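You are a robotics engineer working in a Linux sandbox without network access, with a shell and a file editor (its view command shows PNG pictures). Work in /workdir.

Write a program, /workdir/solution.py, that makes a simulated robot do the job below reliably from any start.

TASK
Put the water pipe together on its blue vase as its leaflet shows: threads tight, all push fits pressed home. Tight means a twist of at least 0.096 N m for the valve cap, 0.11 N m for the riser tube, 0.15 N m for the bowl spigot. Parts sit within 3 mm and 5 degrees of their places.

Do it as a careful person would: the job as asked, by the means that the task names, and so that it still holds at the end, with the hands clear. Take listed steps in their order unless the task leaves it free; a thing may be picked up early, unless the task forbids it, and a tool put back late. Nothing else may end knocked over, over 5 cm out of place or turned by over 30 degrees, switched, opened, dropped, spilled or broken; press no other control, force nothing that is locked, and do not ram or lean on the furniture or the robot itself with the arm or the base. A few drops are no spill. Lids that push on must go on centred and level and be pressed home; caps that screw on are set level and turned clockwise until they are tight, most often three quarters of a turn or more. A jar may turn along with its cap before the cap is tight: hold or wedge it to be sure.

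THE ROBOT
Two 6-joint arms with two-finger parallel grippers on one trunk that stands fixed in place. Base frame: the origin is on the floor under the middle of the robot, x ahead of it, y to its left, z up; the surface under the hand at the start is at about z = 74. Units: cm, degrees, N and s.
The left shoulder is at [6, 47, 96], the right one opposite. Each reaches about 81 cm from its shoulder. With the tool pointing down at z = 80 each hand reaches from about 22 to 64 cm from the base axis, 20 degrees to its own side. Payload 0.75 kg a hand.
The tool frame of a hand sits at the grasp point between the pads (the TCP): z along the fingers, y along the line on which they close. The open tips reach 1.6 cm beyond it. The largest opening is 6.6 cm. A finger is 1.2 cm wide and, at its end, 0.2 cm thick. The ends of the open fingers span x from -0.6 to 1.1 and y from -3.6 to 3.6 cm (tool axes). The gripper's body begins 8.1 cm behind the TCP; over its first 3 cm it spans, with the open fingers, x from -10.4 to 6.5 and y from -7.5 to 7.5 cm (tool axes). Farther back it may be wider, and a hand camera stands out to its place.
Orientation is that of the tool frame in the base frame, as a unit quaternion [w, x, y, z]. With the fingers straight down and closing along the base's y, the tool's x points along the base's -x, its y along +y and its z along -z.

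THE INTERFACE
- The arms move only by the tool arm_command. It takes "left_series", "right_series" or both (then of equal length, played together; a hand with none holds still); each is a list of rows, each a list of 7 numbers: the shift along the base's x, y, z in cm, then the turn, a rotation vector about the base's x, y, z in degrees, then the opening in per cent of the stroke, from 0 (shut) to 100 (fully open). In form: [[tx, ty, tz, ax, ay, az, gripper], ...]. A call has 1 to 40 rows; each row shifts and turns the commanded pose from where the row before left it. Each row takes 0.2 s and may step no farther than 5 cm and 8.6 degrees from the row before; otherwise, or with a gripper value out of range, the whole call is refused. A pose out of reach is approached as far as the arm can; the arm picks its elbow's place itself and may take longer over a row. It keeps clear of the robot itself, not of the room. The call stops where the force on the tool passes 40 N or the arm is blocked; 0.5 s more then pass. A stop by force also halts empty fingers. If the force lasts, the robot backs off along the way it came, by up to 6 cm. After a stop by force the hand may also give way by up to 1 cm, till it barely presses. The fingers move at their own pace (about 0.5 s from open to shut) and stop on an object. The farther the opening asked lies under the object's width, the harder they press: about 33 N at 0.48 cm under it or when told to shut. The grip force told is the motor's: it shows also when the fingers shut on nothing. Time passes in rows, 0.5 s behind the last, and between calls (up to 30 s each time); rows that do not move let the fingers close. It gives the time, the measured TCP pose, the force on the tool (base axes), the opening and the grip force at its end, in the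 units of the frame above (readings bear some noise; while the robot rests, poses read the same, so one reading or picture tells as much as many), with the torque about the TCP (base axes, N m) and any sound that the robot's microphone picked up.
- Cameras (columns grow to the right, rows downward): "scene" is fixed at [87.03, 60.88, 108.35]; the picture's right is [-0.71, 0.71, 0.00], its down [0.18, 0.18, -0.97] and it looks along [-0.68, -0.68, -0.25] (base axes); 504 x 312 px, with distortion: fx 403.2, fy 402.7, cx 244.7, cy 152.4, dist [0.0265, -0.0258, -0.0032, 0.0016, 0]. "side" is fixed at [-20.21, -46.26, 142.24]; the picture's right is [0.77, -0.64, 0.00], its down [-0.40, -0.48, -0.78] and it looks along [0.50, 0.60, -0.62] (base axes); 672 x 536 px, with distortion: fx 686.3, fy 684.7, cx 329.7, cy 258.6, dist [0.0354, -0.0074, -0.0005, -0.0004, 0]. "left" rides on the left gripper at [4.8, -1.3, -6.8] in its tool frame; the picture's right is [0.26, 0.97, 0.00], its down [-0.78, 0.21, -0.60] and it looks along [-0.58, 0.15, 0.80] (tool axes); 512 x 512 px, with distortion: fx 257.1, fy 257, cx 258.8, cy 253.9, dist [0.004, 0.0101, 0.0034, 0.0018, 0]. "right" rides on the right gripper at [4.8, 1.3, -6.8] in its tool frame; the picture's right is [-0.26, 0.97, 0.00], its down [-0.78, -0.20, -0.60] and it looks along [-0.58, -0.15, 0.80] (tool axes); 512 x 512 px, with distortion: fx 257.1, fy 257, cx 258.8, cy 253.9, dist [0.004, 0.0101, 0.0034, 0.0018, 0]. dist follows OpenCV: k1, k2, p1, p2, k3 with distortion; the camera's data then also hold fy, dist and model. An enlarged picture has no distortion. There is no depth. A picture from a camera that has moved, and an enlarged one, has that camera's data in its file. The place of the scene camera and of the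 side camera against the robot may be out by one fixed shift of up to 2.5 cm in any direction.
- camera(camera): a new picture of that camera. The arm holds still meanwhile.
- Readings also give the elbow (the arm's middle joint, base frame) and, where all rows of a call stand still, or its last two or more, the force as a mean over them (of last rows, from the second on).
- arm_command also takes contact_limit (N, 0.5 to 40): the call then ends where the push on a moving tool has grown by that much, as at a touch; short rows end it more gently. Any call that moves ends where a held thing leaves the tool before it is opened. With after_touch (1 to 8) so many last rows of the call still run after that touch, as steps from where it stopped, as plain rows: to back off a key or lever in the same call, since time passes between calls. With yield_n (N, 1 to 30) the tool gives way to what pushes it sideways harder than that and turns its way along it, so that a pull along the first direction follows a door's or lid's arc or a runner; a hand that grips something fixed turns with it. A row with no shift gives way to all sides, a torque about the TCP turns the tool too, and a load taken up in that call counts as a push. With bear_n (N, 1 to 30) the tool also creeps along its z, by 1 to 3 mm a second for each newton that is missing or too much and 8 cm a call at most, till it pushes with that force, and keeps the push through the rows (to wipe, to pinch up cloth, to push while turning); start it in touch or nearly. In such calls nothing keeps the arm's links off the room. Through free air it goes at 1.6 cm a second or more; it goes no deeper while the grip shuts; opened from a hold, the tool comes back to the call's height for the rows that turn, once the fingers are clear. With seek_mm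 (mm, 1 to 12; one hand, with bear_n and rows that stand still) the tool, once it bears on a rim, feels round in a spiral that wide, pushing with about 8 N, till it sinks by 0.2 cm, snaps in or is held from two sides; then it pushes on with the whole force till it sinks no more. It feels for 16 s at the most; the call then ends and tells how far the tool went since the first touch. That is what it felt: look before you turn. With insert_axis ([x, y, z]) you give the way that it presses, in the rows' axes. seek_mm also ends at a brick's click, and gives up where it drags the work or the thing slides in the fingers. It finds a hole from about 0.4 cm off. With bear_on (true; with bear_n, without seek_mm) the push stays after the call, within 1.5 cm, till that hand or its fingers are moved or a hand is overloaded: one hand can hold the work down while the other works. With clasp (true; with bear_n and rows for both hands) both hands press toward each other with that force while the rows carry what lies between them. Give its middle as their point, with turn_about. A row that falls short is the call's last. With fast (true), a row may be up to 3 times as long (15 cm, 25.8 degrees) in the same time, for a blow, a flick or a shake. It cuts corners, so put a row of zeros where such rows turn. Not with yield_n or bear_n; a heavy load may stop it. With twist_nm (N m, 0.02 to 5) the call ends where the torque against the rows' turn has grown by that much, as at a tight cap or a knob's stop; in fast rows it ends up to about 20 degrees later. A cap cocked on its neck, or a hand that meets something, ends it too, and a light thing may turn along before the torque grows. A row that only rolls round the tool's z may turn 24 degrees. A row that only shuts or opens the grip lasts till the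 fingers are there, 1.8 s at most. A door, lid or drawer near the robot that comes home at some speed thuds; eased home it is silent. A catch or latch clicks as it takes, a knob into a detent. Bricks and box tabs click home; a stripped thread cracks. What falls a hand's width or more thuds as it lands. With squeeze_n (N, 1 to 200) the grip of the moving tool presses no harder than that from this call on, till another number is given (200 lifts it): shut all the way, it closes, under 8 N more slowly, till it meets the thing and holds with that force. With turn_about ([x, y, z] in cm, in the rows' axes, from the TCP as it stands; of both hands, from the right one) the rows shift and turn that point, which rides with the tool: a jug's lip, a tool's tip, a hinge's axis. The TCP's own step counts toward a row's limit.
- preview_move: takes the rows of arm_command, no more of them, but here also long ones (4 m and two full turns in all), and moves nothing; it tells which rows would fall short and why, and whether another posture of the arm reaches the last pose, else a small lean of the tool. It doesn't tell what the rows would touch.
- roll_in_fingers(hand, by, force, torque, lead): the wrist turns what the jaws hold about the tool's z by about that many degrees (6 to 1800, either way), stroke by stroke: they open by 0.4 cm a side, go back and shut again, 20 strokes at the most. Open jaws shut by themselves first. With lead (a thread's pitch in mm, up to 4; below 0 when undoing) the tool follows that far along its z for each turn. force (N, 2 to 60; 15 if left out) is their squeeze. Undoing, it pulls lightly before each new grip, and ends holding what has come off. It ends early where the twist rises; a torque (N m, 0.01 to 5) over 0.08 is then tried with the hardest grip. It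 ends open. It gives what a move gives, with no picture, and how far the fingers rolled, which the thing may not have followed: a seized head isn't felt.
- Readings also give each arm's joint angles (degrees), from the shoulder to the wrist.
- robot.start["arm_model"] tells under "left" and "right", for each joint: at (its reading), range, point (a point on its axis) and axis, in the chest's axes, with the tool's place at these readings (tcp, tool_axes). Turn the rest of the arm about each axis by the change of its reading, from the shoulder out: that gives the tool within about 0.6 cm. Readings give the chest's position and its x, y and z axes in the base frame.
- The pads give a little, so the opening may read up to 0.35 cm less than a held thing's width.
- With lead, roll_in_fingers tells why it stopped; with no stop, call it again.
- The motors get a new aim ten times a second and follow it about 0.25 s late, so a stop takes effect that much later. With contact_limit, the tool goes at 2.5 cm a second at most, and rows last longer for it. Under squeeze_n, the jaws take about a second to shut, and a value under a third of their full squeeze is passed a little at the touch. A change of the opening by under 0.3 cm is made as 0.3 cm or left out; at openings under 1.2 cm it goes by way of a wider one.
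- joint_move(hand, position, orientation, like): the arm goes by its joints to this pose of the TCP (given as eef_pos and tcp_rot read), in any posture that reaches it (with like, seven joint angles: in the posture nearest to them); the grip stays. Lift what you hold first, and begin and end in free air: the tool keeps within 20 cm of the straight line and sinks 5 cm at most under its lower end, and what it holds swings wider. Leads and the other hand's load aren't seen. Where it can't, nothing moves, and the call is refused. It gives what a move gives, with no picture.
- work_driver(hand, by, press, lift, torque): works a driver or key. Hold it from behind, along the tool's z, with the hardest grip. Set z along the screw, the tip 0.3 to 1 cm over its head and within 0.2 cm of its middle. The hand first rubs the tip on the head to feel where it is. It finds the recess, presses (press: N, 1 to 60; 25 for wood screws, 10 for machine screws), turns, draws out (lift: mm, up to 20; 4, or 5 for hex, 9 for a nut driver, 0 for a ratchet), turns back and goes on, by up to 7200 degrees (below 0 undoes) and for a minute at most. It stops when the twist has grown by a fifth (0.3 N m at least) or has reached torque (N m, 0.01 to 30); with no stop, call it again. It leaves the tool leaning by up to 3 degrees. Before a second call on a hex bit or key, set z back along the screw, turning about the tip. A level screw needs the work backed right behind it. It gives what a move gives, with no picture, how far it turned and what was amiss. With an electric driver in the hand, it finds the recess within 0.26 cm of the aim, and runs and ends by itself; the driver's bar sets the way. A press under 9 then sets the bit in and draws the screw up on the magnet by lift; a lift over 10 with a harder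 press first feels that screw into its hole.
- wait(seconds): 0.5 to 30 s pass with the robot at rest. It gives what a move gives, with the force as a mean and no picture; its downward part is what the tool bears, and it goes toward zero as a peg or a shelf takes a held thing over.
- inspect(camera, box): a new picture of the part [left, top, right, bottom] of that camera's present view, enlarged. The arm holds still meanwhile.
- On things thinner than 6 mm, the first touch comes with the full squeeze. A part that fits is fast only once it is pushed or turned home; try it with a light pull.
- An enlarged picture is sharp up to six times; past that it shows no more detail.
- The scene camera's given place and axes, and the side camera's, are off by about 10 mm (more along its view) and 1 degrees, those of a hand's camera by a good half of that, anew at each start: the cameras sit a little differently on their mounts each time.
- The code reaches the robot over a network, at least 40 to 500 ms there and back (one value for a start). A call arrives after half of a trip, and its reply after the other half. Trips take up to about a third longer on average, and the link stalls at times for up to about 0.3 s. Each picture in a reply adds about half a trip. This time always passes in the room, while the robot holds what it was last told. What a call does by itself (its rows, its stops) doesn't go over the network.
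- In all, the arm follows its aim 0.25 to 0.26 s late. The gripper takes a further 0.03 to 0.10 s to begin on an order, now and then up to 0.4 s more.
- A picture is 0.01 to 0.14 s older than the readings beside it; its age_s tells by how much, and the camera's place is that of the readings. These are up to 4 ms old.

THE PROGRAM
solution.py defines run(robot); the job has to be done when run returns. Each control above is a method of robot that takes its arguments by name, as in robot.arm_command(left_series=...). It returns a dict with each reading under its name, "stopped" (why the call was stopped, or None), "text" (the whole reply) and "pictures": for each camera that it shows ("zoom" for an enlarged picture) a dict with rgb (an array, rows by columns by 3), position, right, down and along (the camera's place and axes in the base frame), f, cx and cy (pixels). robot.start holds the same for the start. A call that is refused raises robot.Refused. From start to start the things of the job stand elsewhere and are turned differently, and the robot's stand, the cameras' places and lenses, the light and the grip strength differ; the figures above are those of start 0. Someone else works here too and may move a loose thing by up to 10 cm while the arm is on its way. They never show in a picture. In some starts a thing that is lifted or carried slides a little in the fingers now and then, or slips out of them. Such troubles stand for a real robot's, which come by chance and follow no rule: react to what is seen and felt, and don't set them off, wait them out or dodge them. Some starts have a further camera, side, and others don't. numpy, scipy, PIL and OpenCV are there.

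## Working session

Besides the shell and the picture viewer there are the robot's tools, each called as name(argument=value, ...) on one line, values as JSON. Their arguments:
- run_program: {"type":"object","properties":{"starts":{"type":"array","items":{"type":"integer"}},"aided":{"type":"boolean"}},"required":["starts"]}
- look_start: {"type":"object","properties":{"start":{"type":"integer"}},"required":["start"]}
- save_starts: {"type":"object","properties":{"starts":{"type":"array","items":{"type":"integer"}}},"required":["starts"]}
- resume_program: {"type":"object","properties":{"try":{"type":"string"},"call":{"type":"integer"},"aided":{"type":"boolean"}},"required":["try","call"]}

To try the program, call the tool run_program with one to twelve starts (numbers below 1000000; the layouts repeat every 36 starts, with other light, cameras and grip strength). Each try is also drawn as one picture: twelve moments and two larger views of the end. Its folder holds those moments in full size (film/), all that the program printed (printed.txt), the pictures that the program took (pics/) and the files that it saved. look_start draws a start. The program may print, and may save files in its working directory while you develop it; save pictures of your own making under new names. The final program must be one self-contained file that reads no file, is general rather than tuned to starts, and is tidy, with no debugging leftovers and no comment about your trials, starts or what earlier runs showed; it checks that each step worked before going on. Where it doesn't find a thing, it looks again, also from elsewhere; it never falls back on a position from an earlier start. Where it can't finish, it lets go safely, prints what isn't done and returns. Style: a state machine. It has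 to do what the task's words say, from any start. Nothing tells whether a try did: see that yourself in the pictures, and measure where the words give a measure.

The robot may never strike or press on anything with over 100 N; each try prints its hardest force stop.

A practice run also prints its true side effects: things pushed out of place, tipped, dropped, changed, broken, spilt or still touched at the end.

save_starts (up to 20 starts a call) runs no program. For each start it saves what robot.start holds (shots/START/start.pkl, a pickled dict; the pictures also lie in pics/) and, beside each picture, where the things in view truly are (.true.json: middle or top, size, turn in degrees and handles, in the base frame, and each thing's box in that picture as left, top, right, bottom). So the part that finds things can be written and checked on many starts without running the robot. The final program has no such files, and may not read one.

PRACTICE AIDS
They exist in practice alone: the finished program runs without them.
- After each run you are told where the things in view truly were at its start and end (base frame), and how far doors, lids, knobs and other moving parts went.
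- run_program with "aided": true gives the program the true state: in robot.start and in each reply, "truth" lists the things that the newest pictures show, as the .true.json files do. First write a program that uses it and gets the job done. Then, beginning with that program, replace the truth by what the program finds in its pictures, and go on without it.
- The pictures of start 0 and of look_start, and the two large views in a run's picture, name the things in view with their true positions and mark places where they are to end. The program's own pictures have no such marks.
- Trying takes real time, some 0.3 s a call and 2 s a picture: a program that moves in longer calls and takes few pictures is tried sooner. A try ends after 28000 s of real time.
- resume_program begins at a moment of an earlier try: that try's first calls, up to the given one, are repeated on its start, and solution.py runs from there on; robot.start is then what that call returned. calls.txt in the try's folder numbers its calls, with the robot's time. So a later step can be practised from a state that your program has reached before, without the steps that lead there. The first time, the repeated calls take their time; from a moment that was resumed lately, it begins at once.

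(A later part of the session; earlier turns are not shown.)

```bash
cd /workdir/dev; cat src/h_plan.py
```

```text
# ---------------------------------------------------------------- the leaflet's steps, and ways to hold the parts

class Step:
    """A part's seat on the part under it, how far above the seat the two meet, and how it is made fast.

    The fingertips can press on the part at a (height, opening), and a push fit then snaps home.
    A thread is turned by a pinch at a (height, width) and needs a torque (N m).
    """

    def __init__(self, name, onto, seat, entry, offset=0.0, stem=0.0, press=None, snaps=False, torque=None, pinch=None):
        self.name, self.onto, self.entry, self.mouth = name, onto, entry, entry + stem
        self.press, self.snaps, self.torque, self.pinch = press, snaps, torque, pinch
        self.seat = Pose(p=(offset, 0, seat))


STEPS = [
    Step("white seal", "vase", 8.9, 1.6, press=(2.5, 4.3), snaps=True),
    Step("hub", "white seal", -6.0, 1.82, stem=6.68, press=(10.6, 2.4), snaps=True),
    Step("ball", "hub", 10.7, 1.22, -PORT),
    Step("black seal", "hub", 11.11, 1.0, PORT, press=(1.8, 1.6), snaps=True),
    Step("valve cap", "hub", 10.77, 1.15, -PORT, torque=0.096, pinch=(0.6, 2.58)),
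    Step("hose spigot", "black seal", 0.5, 1.3, press=(4.1, 0.0), snaps=True),
    Step("riser", "hub", 10.78, 0.67, press=(1.5, 1.7), torque=0.11, pinch=(0.45, 2.79)),
    Step("collar", "riser", 1.5, 6.9, press=(2.6, 1.5)),
    Step("bead", "riser", 4.1, 4.3, press=(3.0, 1.55)),
    Step("dish", "riser", 7.1, 1.3, press=(0.26, 1.6)),
    Step("bowl spigot", "riser", 7.5, 0.9, press=(1.3, 2.05), torque=0.15, pinch=(0.45, 2.7)),
    Step("orange seal", "bowl spigot", 1.3, 1.5, press=(0.79, 2.6), snaps=True),
    Step("head", "orange seal", 0.79, 1.21, press=(5.2, 4.75), snaps=True),
    Step("lid", "head", 4.5, 0.7, press=(1.6, 2.5)),
]
HUB, OFF_AXIS = STEPS[1], STEPS[2:6]

# Places to pinch: the point (x, z) on the part, its width there, the slope of the wall (degrees), and how far
# a soft part is squashed to hold it. A cone can only be pinched at its foot (z = 0), with the fingertips on the table.
HOLDS = {
    "vase": [(0, 9.4, 5.27)],
    "white seal": [(2.18, 2.15, 0.95), (1.91, 0.4, 0.43)],
    "hub": [(PORT, 11.55, 2.3), (-PORT, 11.5, 1.78), (4.6, 9.7, 2.4), (-4.6, 9.7, 2.4), (0, 9.8, 5.19), (0, 7.55, 3.38)],
    "ball": [(0, 0.8, 1.2)],
    "black seal": [(0, 1.6, 2.3, 0, 0.16), (0, 0.3, 1.62, 0, 0.16)],
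    "valve cap": [(0, 1.4, 2.58), (0, 0.5, 2.58)],
    "hose spigot": [(0, 3.35, 1.34), (0, 1.7, 1.88)],
    "riser": [(0, 3.0, 1.0), (0, 6.6, 1.0), (0, 1.0, 2.79), (0, 0.45, 2.79)],
    "collar": [(0, 0, 3.57)],
    "bead": [(0, 1.7, 3.8)],
    "dish": [(5.5, 1.05, 0.25, 33)],
    "bowl spigot": [(0, 2.2, 1.58), (0, 0.7, 2.7)],
    "orange seal": [(0, 1.6, 2.35, 0, 0.2), (0, 0.4, 3.19, 0, 0.2)],
    "head": [(0, 4.55, 5.37), (0, 0.9, 3.57)],
    "lid": [(0, 2.8, 1.77), (0, 0.8, 5.6)],
}
AMPLE, SCANT = 1.5, 0.9
SPINS = [Pose(rot(EZ * spin)) for spin in range(0, 360, 15)]
# The far corners (x, y toward the middle, z) of the boxes that the robot keeps clear round its trunk and a shoulder.
TRUNK = np.array([[17.7, 99.0, 85.3], [15.0, -33.0, 92.0]])
PARK = np.array([10.0, -25.0, 105.0, 0.0, 100.0, 0.0])


class Grip:
    """The tool's pose in a part's frame, the part's width there, and the openings that let it in and hold it."""

    rank, low = 0.0, False

    def __init__(self, pose, width, play, closing=0.0):
        self.pose, self.width, self.opening, self.closing = pose, width, min(width + play, Arm.STROKE), closing

    def holds(self, width):
        """Whether fingers that came to rest this far apart have the part as planned."""
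        return abs(width - (self.closing or self.width - 0.15)) < 0.5 if self.width else width > 0.3

    @classmethod
    def on(cls, R, play, x, z, width, slope=0, squash=None):
        R = rot(EY * slope) @ R
        grip = cls(Pose(R, [x, 0, z] - R @ PINCH), width, play, width - squash if squash else 0.0)
        if z == 0:
            corner = [PINCH[0] - np.clip(1.4 * R[2, 0], -0.35, 0.35), 0, TIP]
            grip.pose, grip.low = Pose(R, (0.13 + 0.2 * abs(R[2, 0])) * EZ - R @ corner), True
        return grip

    def at(self, pose):
        return Grip(pose @ self.pose, self.width, self.opening - self.width)

    def gap(self, body):
        """The least gap to the part's own points as the hand comes in and the fingers begin to close."""
        stages = [(back, hand_balls(self.opening)) for back in (0, 0.7, 1.5, 3)] + [(0, hand_balls(self.width + 0.7))]
        return min((body.query(backed(self.pose, back) @ balls[:, :3])[0] - balls[:, 3]).min() for back, balls in stages)


@functools.lru_cache(None)
def grips(name, play):
    """The grips on a part, each ranked by its place and by the play that the open fingers leave."""
    body, found = cKDTree(SHAPES[name].surface(0.15)[0]), []
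    for rank, hold in enumerate(HOLDS[name]):
        spins = range(0, 360, 30) if name == "hub" else (90, -90) if hold[0] else (0,)
        for spin, tilt in itertools.product(spins, range(-168, 181, 12 if play == AMPLE else 6)):
            grip = Grip.on(tool_axes(spin, tilt), play, *hold)
            if grip.gap(body) > 0.21:
                grip.rank = rank * (0.3 if name == "hub" else 1.5) + 5 * (AMPLE - play)
                found.append(grip)
    return found


def bite(points, normals, tool):
    """How squarely (1 at best) the two pads would meet a surface if the fingers closed at this pose."""
    x, y, z = (tool.inv @ points).T
    between = (abs(x - PINCH[0]) < 0.5) & (abs(z - TIP + 0.55) < 0.5) & (abs(y) < Arm.STROKE / 2)
    if between.sum() < 6:
        return 0.0
    y, facing = y[between], normals[between] @ tool.R[:, 1]
    return min(facing[y > y.max() - 0.15].max(), -facing[y < y.min() + 0.15].min())


def alike(name, pose):
    """The poses that are the same to a thing as this one."""
    if not SHAPES[name].round:
        return [pose]
    plain = Pose(rot(EZ * heading(pose.axis)) @ rot(EY * angle(pose.axis, EZ)), pose.p)
    if abs(pose.axis[2]) > 0.7:
        return [plain @ spin for spin in SPINS]
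    return [plain @ Pose(rot(EZ * (side + spin))) for side in (0, 180) for spin in (-45, -36, *range(-30, 31, 5), 36, 45)]


def backed(tool, distance):
    return tool.shifted(-distance * tool.axis)


# ---------------------------------------------------------------- planning postures and routes

@functools.lru_cache(60)
def hand_balls(width):
    """Balls (x, y, z, radius) that cover the hand at this opening."""
    half = [(x, width / 2 + 0.08 + 0.27 * h, TIP - h, 0.08 + 0.17 * h) for h in (0.1, 0.6, 1.2, 2.0, 3.0, 4.2)
            for x in np.linspace(-0.1 - 0.25 * h, 0.76 + 0.08 * h, 3)]
    half += [(x, width / 2 + 1.5, z, 1.15) for x in (-1.7, 0, 1.7) for z in (-4.4, -6.2)]
    half += [(x, y, -8.5, 2.0) for x in (-1.1, 1.1) for y in (1.2, 3.7, 6.2)]
    half += [(4.9, 1.1, -7.5, 2.3), (-5.5, 0.5, -12, 3.2), (-8.2, 0.5, -12, 3.2)]
    return np.vstack([half, np.multiply(half, [1, -1, 1, 1]), [(0, 0, z, 4.0) for z in (-12.5, -16, -19.5)]])


def arm_balls(tool, q, balls):
    """The middles and radii of the balls round the hand and the forearm, for a stack of postures."""
    R, tcp, elbow, wrist, _ = tool.model.chain(q)
    forearm = elbow[:, None] + (wrist - elbow)[:, None] * np.linspace(0.2, 0.9, 7)[:, None]
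    middles = np.concatenate([balls[:, :3] @ R.transpose(0, 2, 1) + tcp[:, None], forearm], 1)
    return tool.base.local @ middles, np.r_[balls[:, 3], np.full(7, 3.8)]


def cloud(name, pose):
    shape = SHAPES[name]
    return pose @ shape.surface(0.4 if shape.radius < 15 else 1.2)[0]


class Space:
    """The room that an arm has among the things and the furniture."""

    def __init__(self, world, arm, floor, reserved, unless):
        self.world, self.arm, self.tool, self.floor = world, arm, arm.tool, floor
        things = [thing for thing in world.things.values() if thing.known or thing.base.name == "vase" and thing.sightings]
        points = [cloud(thing.name, thing.pose) for thing in things if thing not in (*unless, arm.held)]
        self.tree = cKDTree(np.vstack([*points, *reserved, np.zeros((1, 3))]), balanced_tree=False)
        self.clutter = world.chart.away(world.chart.clutter())

    def balls(self):
        """The balls round the hand as it is now, and round what it holds."""
        hand = hand_balls(round(max(self.arm.width, self.arm.opening), 1))
        if not self.arm.held:
            return hand
        load = self.arm.held.local @ self.arm.held.shape.surface(1.0)[0]
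        return np.vstack([hand, np.c_[load, np.full(len(load), 0.2)]])

    def gaps(self, q, balls):
        """For each posture, the least gap between the arm and the room."""
        points, radii = arm_balls(self.tool, q, balls)
        z = points[..., 2]
        things = np.minimum(self.tree.query(points, distance_upper_bound=6.5)[0], 6.5)
        as_read = arm_balls(self.tool, q - self.tool.errors[0], balls)[0]
        trunk = norm(np.maximum((self.tool.base.local.inv @ as_read)[:, :, None] * [1, self.tool.model.side, 1] - TRUNK, 0),
                     axis=-1).min(-1)
        clutter = np.hypot(self.world.chart.read(self.clutter, points), np.maximum(z - TABLE - 3, 0))
        floor = z - self.floor - radii
        return np.min([things - radii, trunk - radii, floor + 0.5, 4 * floor - 0.3, np.maximum(clutter - radii, 0.25)], (0, 2))

    def apart(self, q, balls):
        """For each posture, the least gap to the other arm, where it is and where it is about to be."""
        other = self.arm.other
        theirs, sizes = arm_balls(other.tool, np.array([other.tool.q, *other.claims]), hand_balls(round(other.width)))
        points, radii = arm_balls(self.tool, q, balls)
        distance, nearest = cKDTree(theirs.reshape(-1, 3)).query(points, 3)
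        return (distance - sizes[nearest % len(sizes)] - radii[:, None]).min((1, 2))

    def strain(self, q, room):
        """What a posture costs for being near a joint's limit, a straight wrist or a straight arm."""
        cost = 10 / (abs(room) + 1.5) + 4 * np.exp(-(q[:, 4] / 14) ** 2) + (q[:, 3] / 80) ** 2 + (q[:, 5] / 160) ** 4
        straight = 10 * np.exp((math.degrees(self.tool.model.crank) + 10 - q[:, 2]) / 14)
        return np.where(room > 0, cost + straight, np.inf)

    def rate(self, tools, opening, rise):
        """What it costs to work at each of these tool poses, to back away from it and to rise from it."""
        R, p = np.array([tool.R for tool in tools]), np.array([tool.p for tool in tools])
        there = self.tool.solve(R, p)
        solved = [there] + [self.tool.solve(R, p + shift, there[0]) for shift in (-2 * R[..., 2], -5 * R[..., 2], rise * EZ)]
        cost = np.max([self.strain(q, room) for q, room in solved], 0)
        for failed in self.arm.failures:
            cost += 4 * np.exp(-norm(p - failed.p, axis=1) / 3 - norm(R - failed.R, axis=(1, 2)) ** 2)
        gap = np.full(len(tools), 1.8)
        for q, _ in solved:
            some = np.isfinite(cost) & (gap > 0.08)
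            gap[some] = np.minimum(gap[some], self.gaps(q[some], hand_balls(round(opening, 1))))
        return np.where(gap > 0.08, cost + 1.2 / np.maximum(gap, 0.08), np.inf)

    def route(self, goal, margin):
        """Postures that lead to the goal and, away from their ends, keep a margin to everything; or None."""
        start, balls, random = self.tool.q, self.balls(), np.random.default_rng(int(10 * margin))
        nodes = [start, goal]
        for q in (start, goal):
            pose = self.tool.at(q)
            aside = random.uniform([-9, -9, 0], [9, 9, 22], (8 if margin > 1.9 else 24, 3))
            for shift in (4 * EZ, 9 * EZ, 15 * EZ, -6 * pose.axis, -12 * pose.axis, *aside):
                raised, room = self.tool.solve(pose.R, pose.p + shift, q)
                nodes += [raised] * int(room > 0)
        for share, back, bend in random.uniform([-0.2, 5, -10], [1.2, 50, 35], (30, 3)):
            between = start + (goal - start) * np.clip(share + random.normal(0, 0.2, 6), 0, 1)
            nodes.append(np.clip(between + [0, -back, bend, 0, (back - bend) / 2, 0], *(self.tool.model.limits + [6, -6]).T))
        nodes = np.array(nodes)
        nodes = nodes[np.r_[True, True, self.gaps(nodes[2:], balls) > 0]]
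        ends = np.minimum(self.gaps(nodes[:2], balls), self.apart(nodes[:2], balls) - 1)
        tips = self.tool.model.chain(nodes[:2])[1]

        def clear(a, b):
            q = np.linspace(a, b, int(abs(b - a) @ [1.0, 1.0, 0.8, 0.3, 0.4, 0.2] / (margin + 0.5)) + 3)
            need = (ends - 0.25 + 0.07 * margin * norm(self.tool.model.chain(q)[1][:, None] - tips, axis=-1)).min(1)
            return (np.minimum(self.gaps(q, balls), self.apart(q, balls) - 1) >= np.minimum(need, margin)).all()

        lengths = norm((nodes[:, None] - nodes) * [1, 1, 1, 0.6, 0.6, 0.4], axis=-1) + 6
        tried = set()
        while True:
            before = dijkstra(lengths, indices=0, return_predecessors=True)[1]
            if before[1] < 0:
                return None
            path = [1]
            while path[0]:
                path.insert(0, before[path[0]])
            for edge in set(zip(path, path[1:])) - tried:
                tried.add(edge)
                lengths[edge] *= clear(*nodes[list(edge)])
            if all(lengths[edge] for edge in zip(path, path[1:])):
                return nodes[path[1:]]

    def viewpoint(self, points, distances, slopes, worth):
        """The posture from which the camera best sees these points; worth(sight, distance) rates a line of sight."""
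        target, gaze = points.mean(0), swing([-0.2, 0, 1], EZ)
        lines = list(itertools.product(range(0, 360, 15), slopes))
        R = np.array([tool_axes(azimuth, 90 - slope) for azimuth, slope in lines])
        line, roll, distance = np.array(list(itertools.product(range(len(lines)), range(5), distances))).T
        sight = R[line, :, 2]
        R = R[line] @ turns(2, np.radians(60.0 * (roll - 2))) @ gaze
        eyes = target - sight * distance[:, None]
        q, room = self.tool.solve(R, eyes - R @ self.tool.mount.p)
        cost = 0.5 * self.strain(q, room - 2) + norm(q - self.tool.q, axis=1) / 150 - worth(sight, distance)
        other, balls = self.arm.other, self.balls()
        screens = [(shape, other.tool.pose) for shape in (HAND, *fingers(round(other.width, 2)))]
        screens += [(thing.shape, thing.pose) for thing in self.world.known()]

        @functools.lru_cache(None)
        def hidden_share(k):
            eye = Pose(p=eyes[line == k][0]).inv
            near = [(shape, eye @ pose) for shape, pose in screens if in_line(
                SHAPES["white seal"], eye @ Pose(p=target), shape, eye @ pose)]
            return hidden(eye @ points, near).mean()

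        best = np.inf, None
        for i in np.argsort(cost):
            if cost[i] >= best[0] - 1.0:
                break
            total = cost[i] + 5 * hidden_share(line[i])
            if total < best[0] and self.apart(q[[i]], balls)[0] > 3 and self.gaps(q[[i]], balls)[0] > 2.2:
                best = total, q[i]
        return best[1]

    def ways(self, choice, poses, rise, balance=None):
        """For each grip of a choice that will do, the best of these poses of a part at which to take it or to let it go.

        A heavy part pivots in the fingers if its point of balance lies far to the side of the line on which they close.
        """
        found, up = [], np.array([pose.R[2] for pose in poses])
        for grip in choice:
            lean = up @ grip.pose.R
            askew = abs(lean[:, 1]) - abs(grip.pose.R[2, 1])
            some = np.flatnonzero((lean[:, 2] < 0.25) & (askew < 0.75))
            if len(some):
                cost = self.rate([poses[i] @ grip.pose for i in some], grip.opening, rise) + grip.rank / 2
                cost += np.degrees(np.arccos(np.minimum(-lean[some, 2], 1))) / 30 + 5 * abs(askew[some])
                if balance is not None:
                    cost += (up[some] @ cross(balance - grip.pose @ PINCH, grip.pose.R[:, 1]) / 2) ** 6
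                found.append(Way(cost.min(), self.arm, grip, poses[some[cost.argmin()]]))
        return sorted((way for way in found if way.cost < np.inf), key=first)

    def nips(self, thing):
        """The ways to get any bit of a part between the fingertips, if only well enough to drag it."""
        spots = [(x, 0, z) for x, z, *_ in HOLDS[thing.name]] + [z * EZ for z in np.arange(0.7, thing.shape.height, 1.4)]
        ahead, found = heading(thing.middle - self.tool.model.shoulder), []
        axes = [tool_axes(ahead + aside, tilt, roll) for aside in range(-56, 57, 8)
                for tilt in (0, 12, 24, *range(34, 63, 4)) for roll in range(-90, 91, 15)]
        for spot in np.maximum(thing.pose @ np.array(spots), [-np.inf, -np.inf, TABLE + 0.65]):
            tools = [Pose(R, spot - R @ (PINCH + 0.1 * EZ)) for R in axes]
            for opening in (2.8, 4.4, Arm.STROKE):
                costs = self.rate(tools, opening, 1.0)
                for i in np.argsort(costs)[:min(60, np.isfinite(costs).sum())]:
                    grip = Grip(thing.pose.inv @ tools[i], 0.0, opening)
                    square = bite(*thing.shape.surface(0.15), grip.pose)
                    if square > 0.65:
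                        found.append(Way(costs[i] + 15 * (1 - square) + 4 * abs(tools[i].R[2, 1]), self.arm, grip, thing.pose))
        return found


Way = collections.namedtuple("Way", "cost arm grip pose")


class Errand:
    """An arm takes a part at one pose and brings it to another, where the other arm's errand may begin."""

    def __init__(self, thing, pick, put, onward=None):
        self.thing, self.arm, self.grip, self.start, self.goal = thing, pick.arm, pick.grip, pick.pose, put.pose
        self.onward, self.cost = onward, pick.cost + put.cost + (onward.cost + 2 if onward else 0)


def hands_gap(one, other):
    """The room between two hands as they come to these grips and close, less an allowance that grows toward the wrists."""
    balls = [np.vstack([hand_balls(grip.width), hand_balls(grip.opening), hand_balls(grip.opening) - [0, 0, 2, 0]])
             for grip in (one, other)]
    sizes = [each[:, 3] + 0.08 * (TIP - each[:, 2]) for each in balls]
    return (cdist(one.pose @ balls[0][:, :3], other.pose @ balls[1][:, :3]) - sizes[0][:, None] - sizes[1]).min()


@functools.lru_cache(4000)
def spin_between(name, giver, taker):
    """The turn of a part about its axis that leaves most room between two hands with these grips, or None."""
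    gap, spin = max(((hands_gap(giver, taker.at(spin)), spin) for spin in SPINS[::3 if SHAPES[name].round else 24]), key=first)
    return spin if gap > 0.25 else None


def meeting(thing, spaces, pick, put):
    """The errand in which one hand passes a part to the other in free air, or None."""
    spin = spin_between(thing.name, pick.grip, put.grip)
    if spin is None:
        return None
    tools = {pick.arm: pick.grip.pose, put.arm: spin @ put.grip.pose}
    facing = swing(tools[pick.arm].axis - tools[put.arm].axis, put.arm.model.shoulder - pick.arm.model.shoulder)
    R = np.array([rot([pitch, 0, yaw]) @ rot(EY * roll) @ facing
                  for pitch, yaw, roll in itertools.product((-20, 0, 20), (-25, 0, 25), range(0, 360, 20))])
    spots = np.array(list(itertools.product((27, 35, 43), (-20, -10, 0, 10, 20), (TABLE + 12, TABLE + 20))), float)
    R, spots = np.tile(R, (len(spots), 1, 1)), np.repeat(spots, len(R), 0)
    p, cost, postures = spots - R @ thing.pivot, (spots[:, 2] - TABLE) / 12, {}
    for arm, tool in tools.items():
        postures[arm], room = arm.tool.solve(R @ tool.R, p + R @ tool.p)
        cost = cost + spaces[arm].strain(postures[arm], room - 6)
    for i in np.argsort(cost)[:min(60, (cost < 12).sum())]:
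        poses = Pose(R[i], p[i]), Pose(R[i], p[i]) @ spin
        if spaces[pick.arm].tree.query(cloud(thing.name, poses[0]), distance_upper_bound=3)[0].min() > 3:
            give, take = (Way(spaces[way.arm].rate([pose @ way.grip.pose], way.grip.opening, 0)[0] / 2, way.arm, way.grip, pose)
                          for way, pose in zip((pick, put), poses))
            if give.cost + take.cost < cost[i] / 2 + 1.5:
                return Errand(thing, pick, give, Errand(thing, take, put))
    return None
```

```bash
cd /workdir/dev; cat src/j_errands.py; cat src/c_parts.py
```

```text
# ---------------------------------------------------------------- choosing places and errands

HOVER = 0.3


def footprint(thing):
    return norm((thing.pose @ thing.shape.corners - thing.middle)[:, :2], axis=1).max()


def lift(thing):
    """How far a part has to rise before it is free; a raised one may stand in or round something."""
    raised = thing.middle[2] > TABLE + 5 and thing.name != "vase"
    return max([4.5] + [step.mouth + 2 for step in STEPS if raised and step.name == thing.name])


def put_downs(name, grip):
    """The poses in which a part can be put down with a grip, those that leave it upright and the hand above it first."""
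    def slant(pose):
        return (pose @ grip.pose).axis[2] - 0.6 * pose.axis[2]

    return sorted((min((resting(name, rest @ Pose(rot(EZ * spin))) for spin in range(0, 360, 5)), key=slant)
                   for rest in rests(name)), key=slant)


class Planner(Crew):
    """Chooses the pipe's site, places to put parts down, and the hands and grips that take them there."""

    def __init__(self, robot):
        super().__init__(robot)
        self.site, self.inside, self.bumps = None, None, []

    def loose(self):
        return [thing for thing in self.world.known() if not thing.parent and thing.name not in FIXTURES + ("vase",)]

    def distances(self, things):
        """For each square of the chart, the level distance to the nearest of these things."""
        points = np.vstack([cloud(thing.name, thing.pose) for thing in things] + [np.zeros((1, 3))])
        return cKDTree(np.unique(points[:, :2].round(1), axis=0)).query(self.chart.spots[..., :2])[0]

    def free_table(self):
        """For each square, how far the table round it is known to be free of all but the kit's own parts."""
        fixtures = self.distances([thing for thing in self.world.known() if thing.name in FIXTURES])
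        bumps = [norm((self.chart.spots - bump)[..., :2], axis=-1) for bump in self.bumps]
        return np.min([fixtures, self.chart.away(self.chart.clutter()) + 1, self.inside + 3, *bumps], 0)

    def fence(self):
        """Notes the area within which the parts lay; things are only ever put down there."""
        points = np.vstack([cloud(thing.name, thing.pose) for thing in self.loose() + [self.things["vase"]]])
        sides = ConvexHull(points[:, :2]).equations
        self.inside = -(self.chart.spots[..., :2] @ sides[:, :2].T + sides[:, 2]).max(-1)

    def spans(self, spots):
        """The level distances of spots from the nearer shoulder and from the farther one."""
        return np.sort([norm((spots - arm.model.shoulder)[..., :2], axis=-1) for arm in self.arms], 0)

    def awkwardness(self, spots):
        """How badly the pipe would stand at these spots for one arm to work from above while the other watches."""
        near, far = self.spans(spots)
        return 3 * np.maximum(near - 49.5, 0) + np.maximum(38 - near, 0) + 0.4 * np.maximum(far - 68, 0) + np.maximum(
            28 - spots[..., 0], 0)

    def best_site(self):
        vase = self.things["vase"]
        cost = self.awkwardness(self.chart.spots) + 0.05 * norm(self.chart.spots - vase.pose.p, axis=-1)
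        cost += 10 * np.maximum(7.5 - self.free_table(), 0)
        for name, room in (("rack", 9), ("leaflet", 10)):
            cost += np.maximum(room - self.distances([self.things[name]] * self.things[name].known), 0)
        for thing in self.loose():
            distance = self.distances([thing])
            cost += (2.5 + 3 * (thing.name in ("hub", "dish"))) * (distance < 7.0) + 0.7 * (distance < 9)
        return self.chart.spots[np.unravel_index(cost.argmin(), cost.shape)]

    @contextlib.contextmanager
    def foreseeing(self, thing):
        """Has the room count as taken that the pipe will fill and overhang by the time that a part is due."""
        stages = [stage for stage, step in enumerate(STEPS) if step.name == thing.name]
        columns = [peg(6.0, (0, 11 + 1.4 * stage)) if stage > 1 else SHAPES["vase"] for stage in stages]
        self.reserved = [self.site + column.surface(0.7)[0] for column in columns]
        yield
        self.reserved = []

    def sited(self):
        vase = self.things["vase"].pose
        return norm(self.site - vase.p) < 2 and angle(vase.axis, EZ) < 3

    def bumped(self):
        """Whether a thing has met something unseen on being put down at the site."""
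        return any(norm((bump - self.site)[:2]) < 2 for bump in self.bumps)

    def on_site(self, thing):
        return not self.sited() and self.chart.read(self.distances([thing]), self.site[None])[0] < 6.9

    def hemmed(self, thing):
        """Whether a part will be hard to get at once the pipe stands on its site."""
        if norm(thing.middle - self.site) > 25 + thing.shape.radius or thing.name == "ball":
            return False
        now = min(map(price, self.picks(thing, *self.loose())), default=np.inf)
        with self.foreseeing(thing):
            return min(map(price, self.picks(thing, self.things["vase"], *self.loose())), default=np.inf) > now + 6

    def holder(self, thing):
        return next((arm for arm in self.arms if arm.held is thing), None)

    def picks(self, thing, *unless):
        """The ways to take a part from where it is, or else the way in which it is held."""
        arm = self.holder(thing)
        if arm:
            return [Way(0.0, arm, Grip(thing.local.inv, arm.width, 1.1), thing.pose)]
        spaces, found = [self.space(arm, thing, *unless) for arm in self.arms], []
        for play in (AMPLE, SCANT):
            if sum(way.cost < 10 for way in found) < 3:
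                found += [way for space in spaces for way in space.ways(
                    grips(thing.name, play), alike(thing.name, thing.pose), lift(thing), BALANCE.get(thing.name))]
        return found

    def errand_to(self, thing, picks, goals, rise):
        """The best errand that brings a part to one of some poses, from which it can rise so far, or None."""
        spaces = {arm: self.space(arm, thing) for arm in self.arms}
        errands, place = [], (goals, rise, BALANCE.get(thing.name))
        for arm in self.arms:
            own = {pick.grip: pick for pick in picks if pick.arm is arm}
            errands += [Errand(thing, own[put.grip], put) for put in spaces[arm].ways(own, *place)]
        best = min(errands, key=price, default=None)
        if not picks or thing.name == "vase" or best and best.cost < min(map(price, picks)) + 9:
            return best
        puts = [put for arm in {pick.arm.other for pick in picks} for put in spaces[arm].ways(grips(thing.name, AMPLE), *place)]
        pairs = sorted(((pick.cost + put.cost, pick, put) for pick in picks for put in puts if pick.arm is not put.arm), key=first)
        relays = (meeting(thing, spaces, pick, put) for cost, pick, put in pairs[:400] if not best or cost + 5 < best.cost)
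        return min([*errands, *itertools.islice(filter(None, relays), 3)], key=price, default=None)

    def fitting(self, step):
        thing = self.things[step.name]
        with self.foreseeing(thing):
            picks = self.picks(thing)
        return self.errand_to(thing, picks or self.picks(thing), [self.seat(step) @ spin for spin in SPINS], step.mouth + 2)

    def free_places(self, thing, shunned):
        """Spots with room for a part, away from the site and from some other spots, the handiest first."""
        shunned += (self.site,) * (thing.name != "vase")
        others = self.distances([other for other in self.loose() + [self.things["vase"]] if other is not thing])
        room = np.min([others, self.free_table(), *(norm(self.chart.spots - spot, axis=-1) - 8.5 for spot in shunned)], 0)
        cost = 12 / np.clip(room - footprint(thing), 0.01, 4.0) + (np.maximum(self.spans(self.chart.spots)[0] - 50, 0) / 4) ** 2
        cost += norm(self.chart.spots - thing.middle, axis=-1) / 15
        while cost.min() < 40:
            spot = self.chart.spots[np.unravel_index(cost.argmin(), cost.shape)]
            cost[norm(self.chart.spots - spot, axis=-1) < 4] = np.inf
            yield spot

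    def clearing(self, thing, *shunned):
        """The errand that takes a part to a free place, or None."""
        picks = self.picks(thing)
        choice = put_downs(thing.name, min(picks, key=first).grip) if picks else []
        for rest in choice[:2 if thing.name in LONG or thing.parent else 1]:
            for spot in itertools.islice(self.free_places(thing, shunned), 8):
                moved = rest.shifted((spot - rest @ thing.pivot) * [1, 1, 0] + HOVER * EZ)
                with self.foreseeing(thing):
                    errand = self.errand_to(thing, picks, [moved.turned(spin.R, spot) for spin in SPINS], 4.0)
                if errand:
                    return errand
        return None

    def easing(self, thing):
        """The errand that brings a part to a handier place, or else takes away a neighbour that hems it in."""
        errand, count = self.clearing(thing, thing.middle), len(self.picks(thing))
        near = sorted(self.loose(), key=lambda other: norm(other.middle - thing.middle) - other.shape.radius)
        for other in [other for other in near if other.name not in (thing.name, "ball")][:3]:
            if not errand and len(self.picks(thing, other)) > 2 * count:
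                errand = self.clearing(other, thing.middle, other.middle)
        return errand

    def tugging(self, thing):
        """The errand that drags a part over the table, nearer to an arm and away from the rack, or None."""
        body, others = cloud(thing.name, thing.pose)[::3], self.space(self.arms[0], thing).tree
        shade = np.maximum(12 - self.distances([self.things["rack"], self.things["vase"]]), 0)
        shade += 2 * np.maximum(self.spans(self.chart.spots)[0] - 62, 0) + 3 * np.maximum(1 - self.free_table(), 0)
        drags, errands = [], []
        for azimuth, length in itertools.product(range(0, 360, 15), (5, 9, 13)):
            shift = length * level(azimuth)
            gaps = np.array([others.query(body + share * shift)[0].min() for share in np.linspace(0, 1, length + 1)])
            if gaps[1:].min() > min(gaps[0] - 0.1, 0.5):
                drags.append((self.chart.read(shade, body + shift).mean() + 2 / (gaps[2:].min() + 0.3) + length / 5, shift))
        for arm in self.arms * bool(drags):
            space = self.space(arm, thing)
            for nip in sorted(self.space(arm).nips(thing), key=first)[:20]:
                tools = [(nip.pose @ nip.grip.pose).shifted(share * shift + HOVER * EZ) for _, shift in drags for share in (0.3, 0.6, 1)]
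                costs = space.rate(tools, 2.0, 1.0).reshape(-1, 3).max(1) / 2 + list(map(first, drags))
                errands.append(Errand(thing, nip, Way(costs.min(), arm, nip.grip, nip.pose.shifted(drags[costs.argmin()][1]))))
        return min((errand for errand in errands if errand.cost < np.inf), key=price, default=None)

    def over(self, step, z, opening, *unless):
        """For each arm, the tool's poses straight over a seat, in clockwise order, and what each of them costs."""
        ways = [spin @ Pose(tool_axes(0), [PINCH[0], 0, z + TIP]) for spin in SPINS]
        for arm in self.arms:
            tools = [self.seat(step) @ way for way in ways]
            order = np.argsort([arm.model.side * arm.tool.solve(tool.R, tool.p)[0][5] for tool in tools])
            space = self.space(arm, self.things[step.name], *unless)
            yield arm, [ways[i] for i in order], space.rate([tools[i].shifted(0.3 * EZ) for i in order], opening, 4.0)

    def skew(self):
        """How far the pipe has to turn clockwise for its hose port to face the farther arm, which is to hold it there."""
        hub = self.things["hub"]
        return wrap(heading(hub.pose.R[:, 0]) - heading(max((arm.model.shoulder - hub.middle for arm in self.arms), key=norm)))

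    def turning(self, step):
        """The best way for one hand to turn a part while the other holds the hub, as (cost, arc, hold)."""
        hub, (z, width), found = self.things["hub"], step.pinch, [(np.inf, None, None)]
        beside_ports = [grip for grip in grips("hub", AMPLE) if grip.width > 2.35]
        for arm, ways, costs in self.over(step, z, width + SCANT):
            sweep = [Grip(self.seat(step) @ way, width, SCANT) for way in ways]
            for hold in self.space(arm.other, hub).ways(beside_ports, [hub.pose], 0.0) if costs.min() < np.inf else ():
                free = [cost < costs.min() + 4 and hands_gap(hold.grip.at(hub.pose), grip) > 0.25 for cost, grip in zip(costs, sweep)]
                found += [(costs[run].mean() + hold.cost / 2 + 40 / (len(ways[run]) - 1), ways[run], hold)
                          for run, in ndimage.find_objects(ndimage.label(free)[0]) if len(ways[run]) > 2]
        return min(found, key=first)


# ---------------------------------------------------------------- the kit (cm; z runs up each part as it is fitted)

S = SOFT
PORT = 4.11
TIP = 1.6
PINCH = np.array([0.3, 0.0, 1.2])
TABLE = 74.0
SHAPES = {
    "vase": Shape(Lathe([(0, 0), (5.05, 0), (5.89, 0.85, S), (6.02, 2.7, S), (5.35, 5.0, S), (3.74, 6.98, S),
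                         (2.635, 8.61), (2.635, 10.5), (2.195, 10.5), (2.15, 10.2, S), (2.15, 8.0, S), (0, 8.0)],
                        marks=[(6.02, 1.98), (6.05, 2.62)])),
    "white seal": Shape(Lathe([(1.7, 0), (2.05, 0), (2.125, 0.2, S), (2.125, 1.6), (2.65, 1.6), (2.65, 2.5),
                               (1.8, 2.5), (1.7, 2.2, S)])),
    "hub": Shape(Lathe([(0, 0), (0.5, 0), (0.598, 0.2, S), (0.598, 6.68), (1.5, 6.68), (1.69, 7.08, S), (1.69, 8.5),
                        (2.44, 8.5), (2.595, 8.66), (2.595, 10.6), (0.39, 10.6), (0.39, 11.35, S), (0.3, 11.45),
                        (0, 11.45)]),
                 block((-5.37, 5.37), (-1.2, 1.2), (9.02, 10.59), 0.12),
                 Lathe([(0, 10.6), (0.89, 10.6), (0.89, 11.92), (0.7, 11.92), (0.7, 10.7, S), (0, 10.7)], (-PORT, 0)),
                 Lathe([(0, 10.6), (1.15, 10.6), (1.15, 12.11), (0.9, 12.11), (0.9, 10.7, S), (0, 10.7)], (PORT, 0))),
    "ball": Shape(Lathe([(0.6 * math.sin(a), 0.6 - 0.6 * math.cos(a), S) for a in np.linspace(0, math.pi, 13)])),
    "black seal": Shape(Lathe([(0.5, 0), (0.75, 0), (0.812, 0.2, S), (0.812, 1.0), (1.148, 1.0), (1.148, 1.8),
                               (0.612, 1.8), (0.5, 1.5, S)])),
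    "valve cap": Shape(Lathe([(0, 1.3), (0.86, 1.3, S), (0.86, 0.15, S), (0.96, 0), (1.29, 0), (1.29, 1.8),
                              (1.095, 2.0), (0, 2.0)])),
    "hose spigot": Shape(Lathe([(0, 0), (0.39, 0), (0.49, 0.23, S), (0.49, 1.3), (0.8, 1.3), (0.94, 1.44), (0.94, 2.36),
                                (0.8, 2.5), (0.66, 2.5), (0.66, 3.81, S), (0.48, 4.1), (0, 4.1)],
                               marks=[(0.685, z) for z in (2.89, 3.09, 3.39, 3.59)])),
    "riser": Shape(Lathe([(0, 0.9), (0.4, 0.9, S), (0.4, 0.2, S), (0.5, 0), (1.396, 0), (1.396, 1.5), (0.496, 1.5),
                          (0.496, 7.39, S), (0.39, 7.51), (0.39, 8.25, S), (0.28, 8.4), (0, 8.4)])),
    "collar": Shape(Lathe([(0.53, 0), (1.783, 0), (1.783, 0.31, S), (1.095, 2.6), (0.53, 2.6)])),
    "bead": Shape(Lathe([(0.54, 0.2, S), (0.63, 0), (1.08, 0), (1.76, 0.7, S), (1.91, 1.5, S), (1.76, 2.3, S),
                         (1.08, 3.0), (0.63, 3.0), (0.54, 2.8, S)])),
    "dish": Shape(Lathe([(0.54, 0), (4.98, 0), (5.99, 1.59), (5.72, 1.59), (4.79, 0.26), (0.54, 0.26)])),
    "bowl spigot": Shape(Lathe([(0, 0.9), (0.4, 0.9, S), (0.4, 0.2, S), (0.5, 0), (1.348, 0), (1.348, 1.3), (0.79, 1.3),
                                (0.79, 2.6, S), (0.694, 2.8), (0, 2.8)], marks=[(0.393, 2.81)])),
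    "orange seal": Shape(Lathe([(0.815, 0), (1.597, 0), (1.597, 0.79), (1.177, 0.79), (1.177, 1.68, S), (1.08, 2.0),
                                (0.815, 2.0)])),
    "head": Shape(Lathe([(0, 0), (1.787, 0), (1.787, 1.77, S), (1.688, 2.4), (2.687, 3.8), (2.687, 5.2), (2.228, 5.2),
                         (2.228, 3.7), (0, 3.7)])),
    "lid": Shape(Lathe([(0, 0), (2.05, 0), (2.05, 0.65), (2.8, 0.65), (2.8, 0.95), (1.73, 1.58, S), (0.4, 1.62),
                        (0.4, 2.09), (0.57, 2.09), (0.885, 2.39), (0.885, 2.98), (0.6, 3.29), (0, 3.29)])),
    "rack": Shape(block((-2.48, 2.48), (-8.5, 8.5), (0, 0.7)), block((2.48, 5.65), (-2.4, 2.4), (0, 0.7)),
                  block((5.65, 10.47), (-2.41, 2.41), (0, 8.75)), peg(1.76, (8.65, 8.75), (8.06, 0)),
                  peg(0.7, (0.7, 2.2)), peg(0.3, (0.7, 1.88), (0, 6.27)), peg(0.3, (0.7, 1.88), (0, -6.27))),
    "block": Shape(block((-2.0, 2.0), (-2.0, 2.0), (0, 2.0)), peg(0.55, (1.9, 2.0))),
    "leaflet": Shape(Hull([(x, y, z) for x, z in ((-7.7, 0), (-7.2, 0), (7.6, 26.5), (8.1, 26.5)) for y in (-21, 21)])),
}

FIXTURES = ("rack", "block", "leaflet")
WEIGHTS = {"vase": 5.0, "hub": 2.0, "dish": 1.0, "head": 0.8}
BALANCE = {"hub": 9.2 * EZ}

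# Ranges of hue, saturation and brightness against the table, and the things that show them.
PAINTS = {
    "blue": ((190, 225), (0.25, 1.0), (0.2, 3.0), ["vase"]),
    "wood": ((24, 34), (0.3, 0.75), (0.3, 3.0), ["rack", "block"]),
    "clay": ((10, 19), (0.45, 0.85), (0.25, 3.0), ["head"]),
    "green": ((120, 165), (0.2, 1.0), (0.2, 3.0), ["bead"]),
    "orange": ((17, 25), (0.58, 1.0), (0.25, 3.0), ["orange seal"]),
    "red": ((-8, 10), (0.5, 1.0), (0.3, 3.0), ["ball"]),
    "brass": ((33, 55), (0.3, 1.0), (0.25, 3.0), ["collar", "bowl spigot", "valve cap"]),
    "white": ((-60, 300), (0.0, 0.22), (0.45, 4.0), ["white seal"]),
    "paper": ((-60, 300), (0.0, 0.25), (1.1, 9.0), []),
    "steel": ((-60, 300), (0.0, 0.14), (0.0, 4.0), ["dish", "hub", "lid", "riser", "hose spigot"]),
    "black": ((-60, 300), (0.0, 0.25), (0.0, 0.5), ["black seal"]),
}
PAINT = {name: paint for paint, (*_, names) in PAINTS.items() for name in names}


def painted(colour, paint):
    low, high = np.array(PAINTS[paint][:3]).T
    return ((colour >= low) & (colour <= high)).all(-1)


@functools.lru_cache(None)
def rests(name):
    """The ways in which a thing can rest on the table, as poses with its middle above the origin."""
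    shape = SHAPES[name]
    points = shape.surface(0.1 if shape.radius < 5 else 0.25)[0]
    leans = [np.eye(3)]
    if name == "hub":
        leans += [rot(EY * 90) @ rot(EZ * spin) for spin in (90, 73, 107)] + [rot(EY * 180)]
    elif name not in FIXTURES + ("ball", "vase"):
        corners = np.vstack([shape.solids[0].profile, shape.solids[0].profile * [-1, 1]])
        hull, weight = ConvexHull(corners), np.array([0, points[:, 2].mean()])
        for (a, b), (nr, nz, _) in zip(corners[hull.simplices], hull.equations):
            if nr > -1e-6 and nz > -0.99 and norm(b - a) > 0.6 and -0.3 < unit(b - a) @ (weight - a) < norm(b - a) + 0.3:
                leans.append(swing([nr, 0, nz], -EZ))
    return [Pose(R, [*-(R @ shape.middle)[:2], TABLE - (points @ R[2]).min()]) for R in leans]


@functools.lru_cache(40)
def fingers(width):
    """The fingers at this opening, in the tool's frame: their wedge-shaped ends, and their roots."""
    tip = [(x, y, TIP) for x in (-0.16, 0.82) for y in (0, 0.155)]
    waist = [(-1.85, 0.46, -3.07), (-1.95, 2.22, -3.07), (1.74, 0.51, -3.07), (1.74, 2.24, -3.07)]
    root = [(x, y, z) for x, z in [(-1.9, -2.9), (1.75, -2.9), (2.4, -3.9), (2.7, -4.7), (-2.7, -5.3), (2.1, -7.3),
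                                   (-2.1, -7.3)] for y in (0.25 - 0.07 * z, 2.5 if z < -3 else 2.2)]
    return [Shape(*(Hull([(x, side * (width / 2 + y), z) for x, y, z in corners], crease=179) for side in (1, -1)))
            for corners in (tip + waist, root)]


RAIL = block((-2.4, 2.4), (-7.5, 7.5), (-9.7, -7.3))
HAND = Shape(RAIL, block((-3.2, 2.6), (-3, 3), (-22, -9.7)), block((-10.4, -3.2), (-2.2, 2.2), (-14.2, -10)),
             block((2.4, 6.5), (-2.3, 2.3), (-8.8, -6.3)))
```

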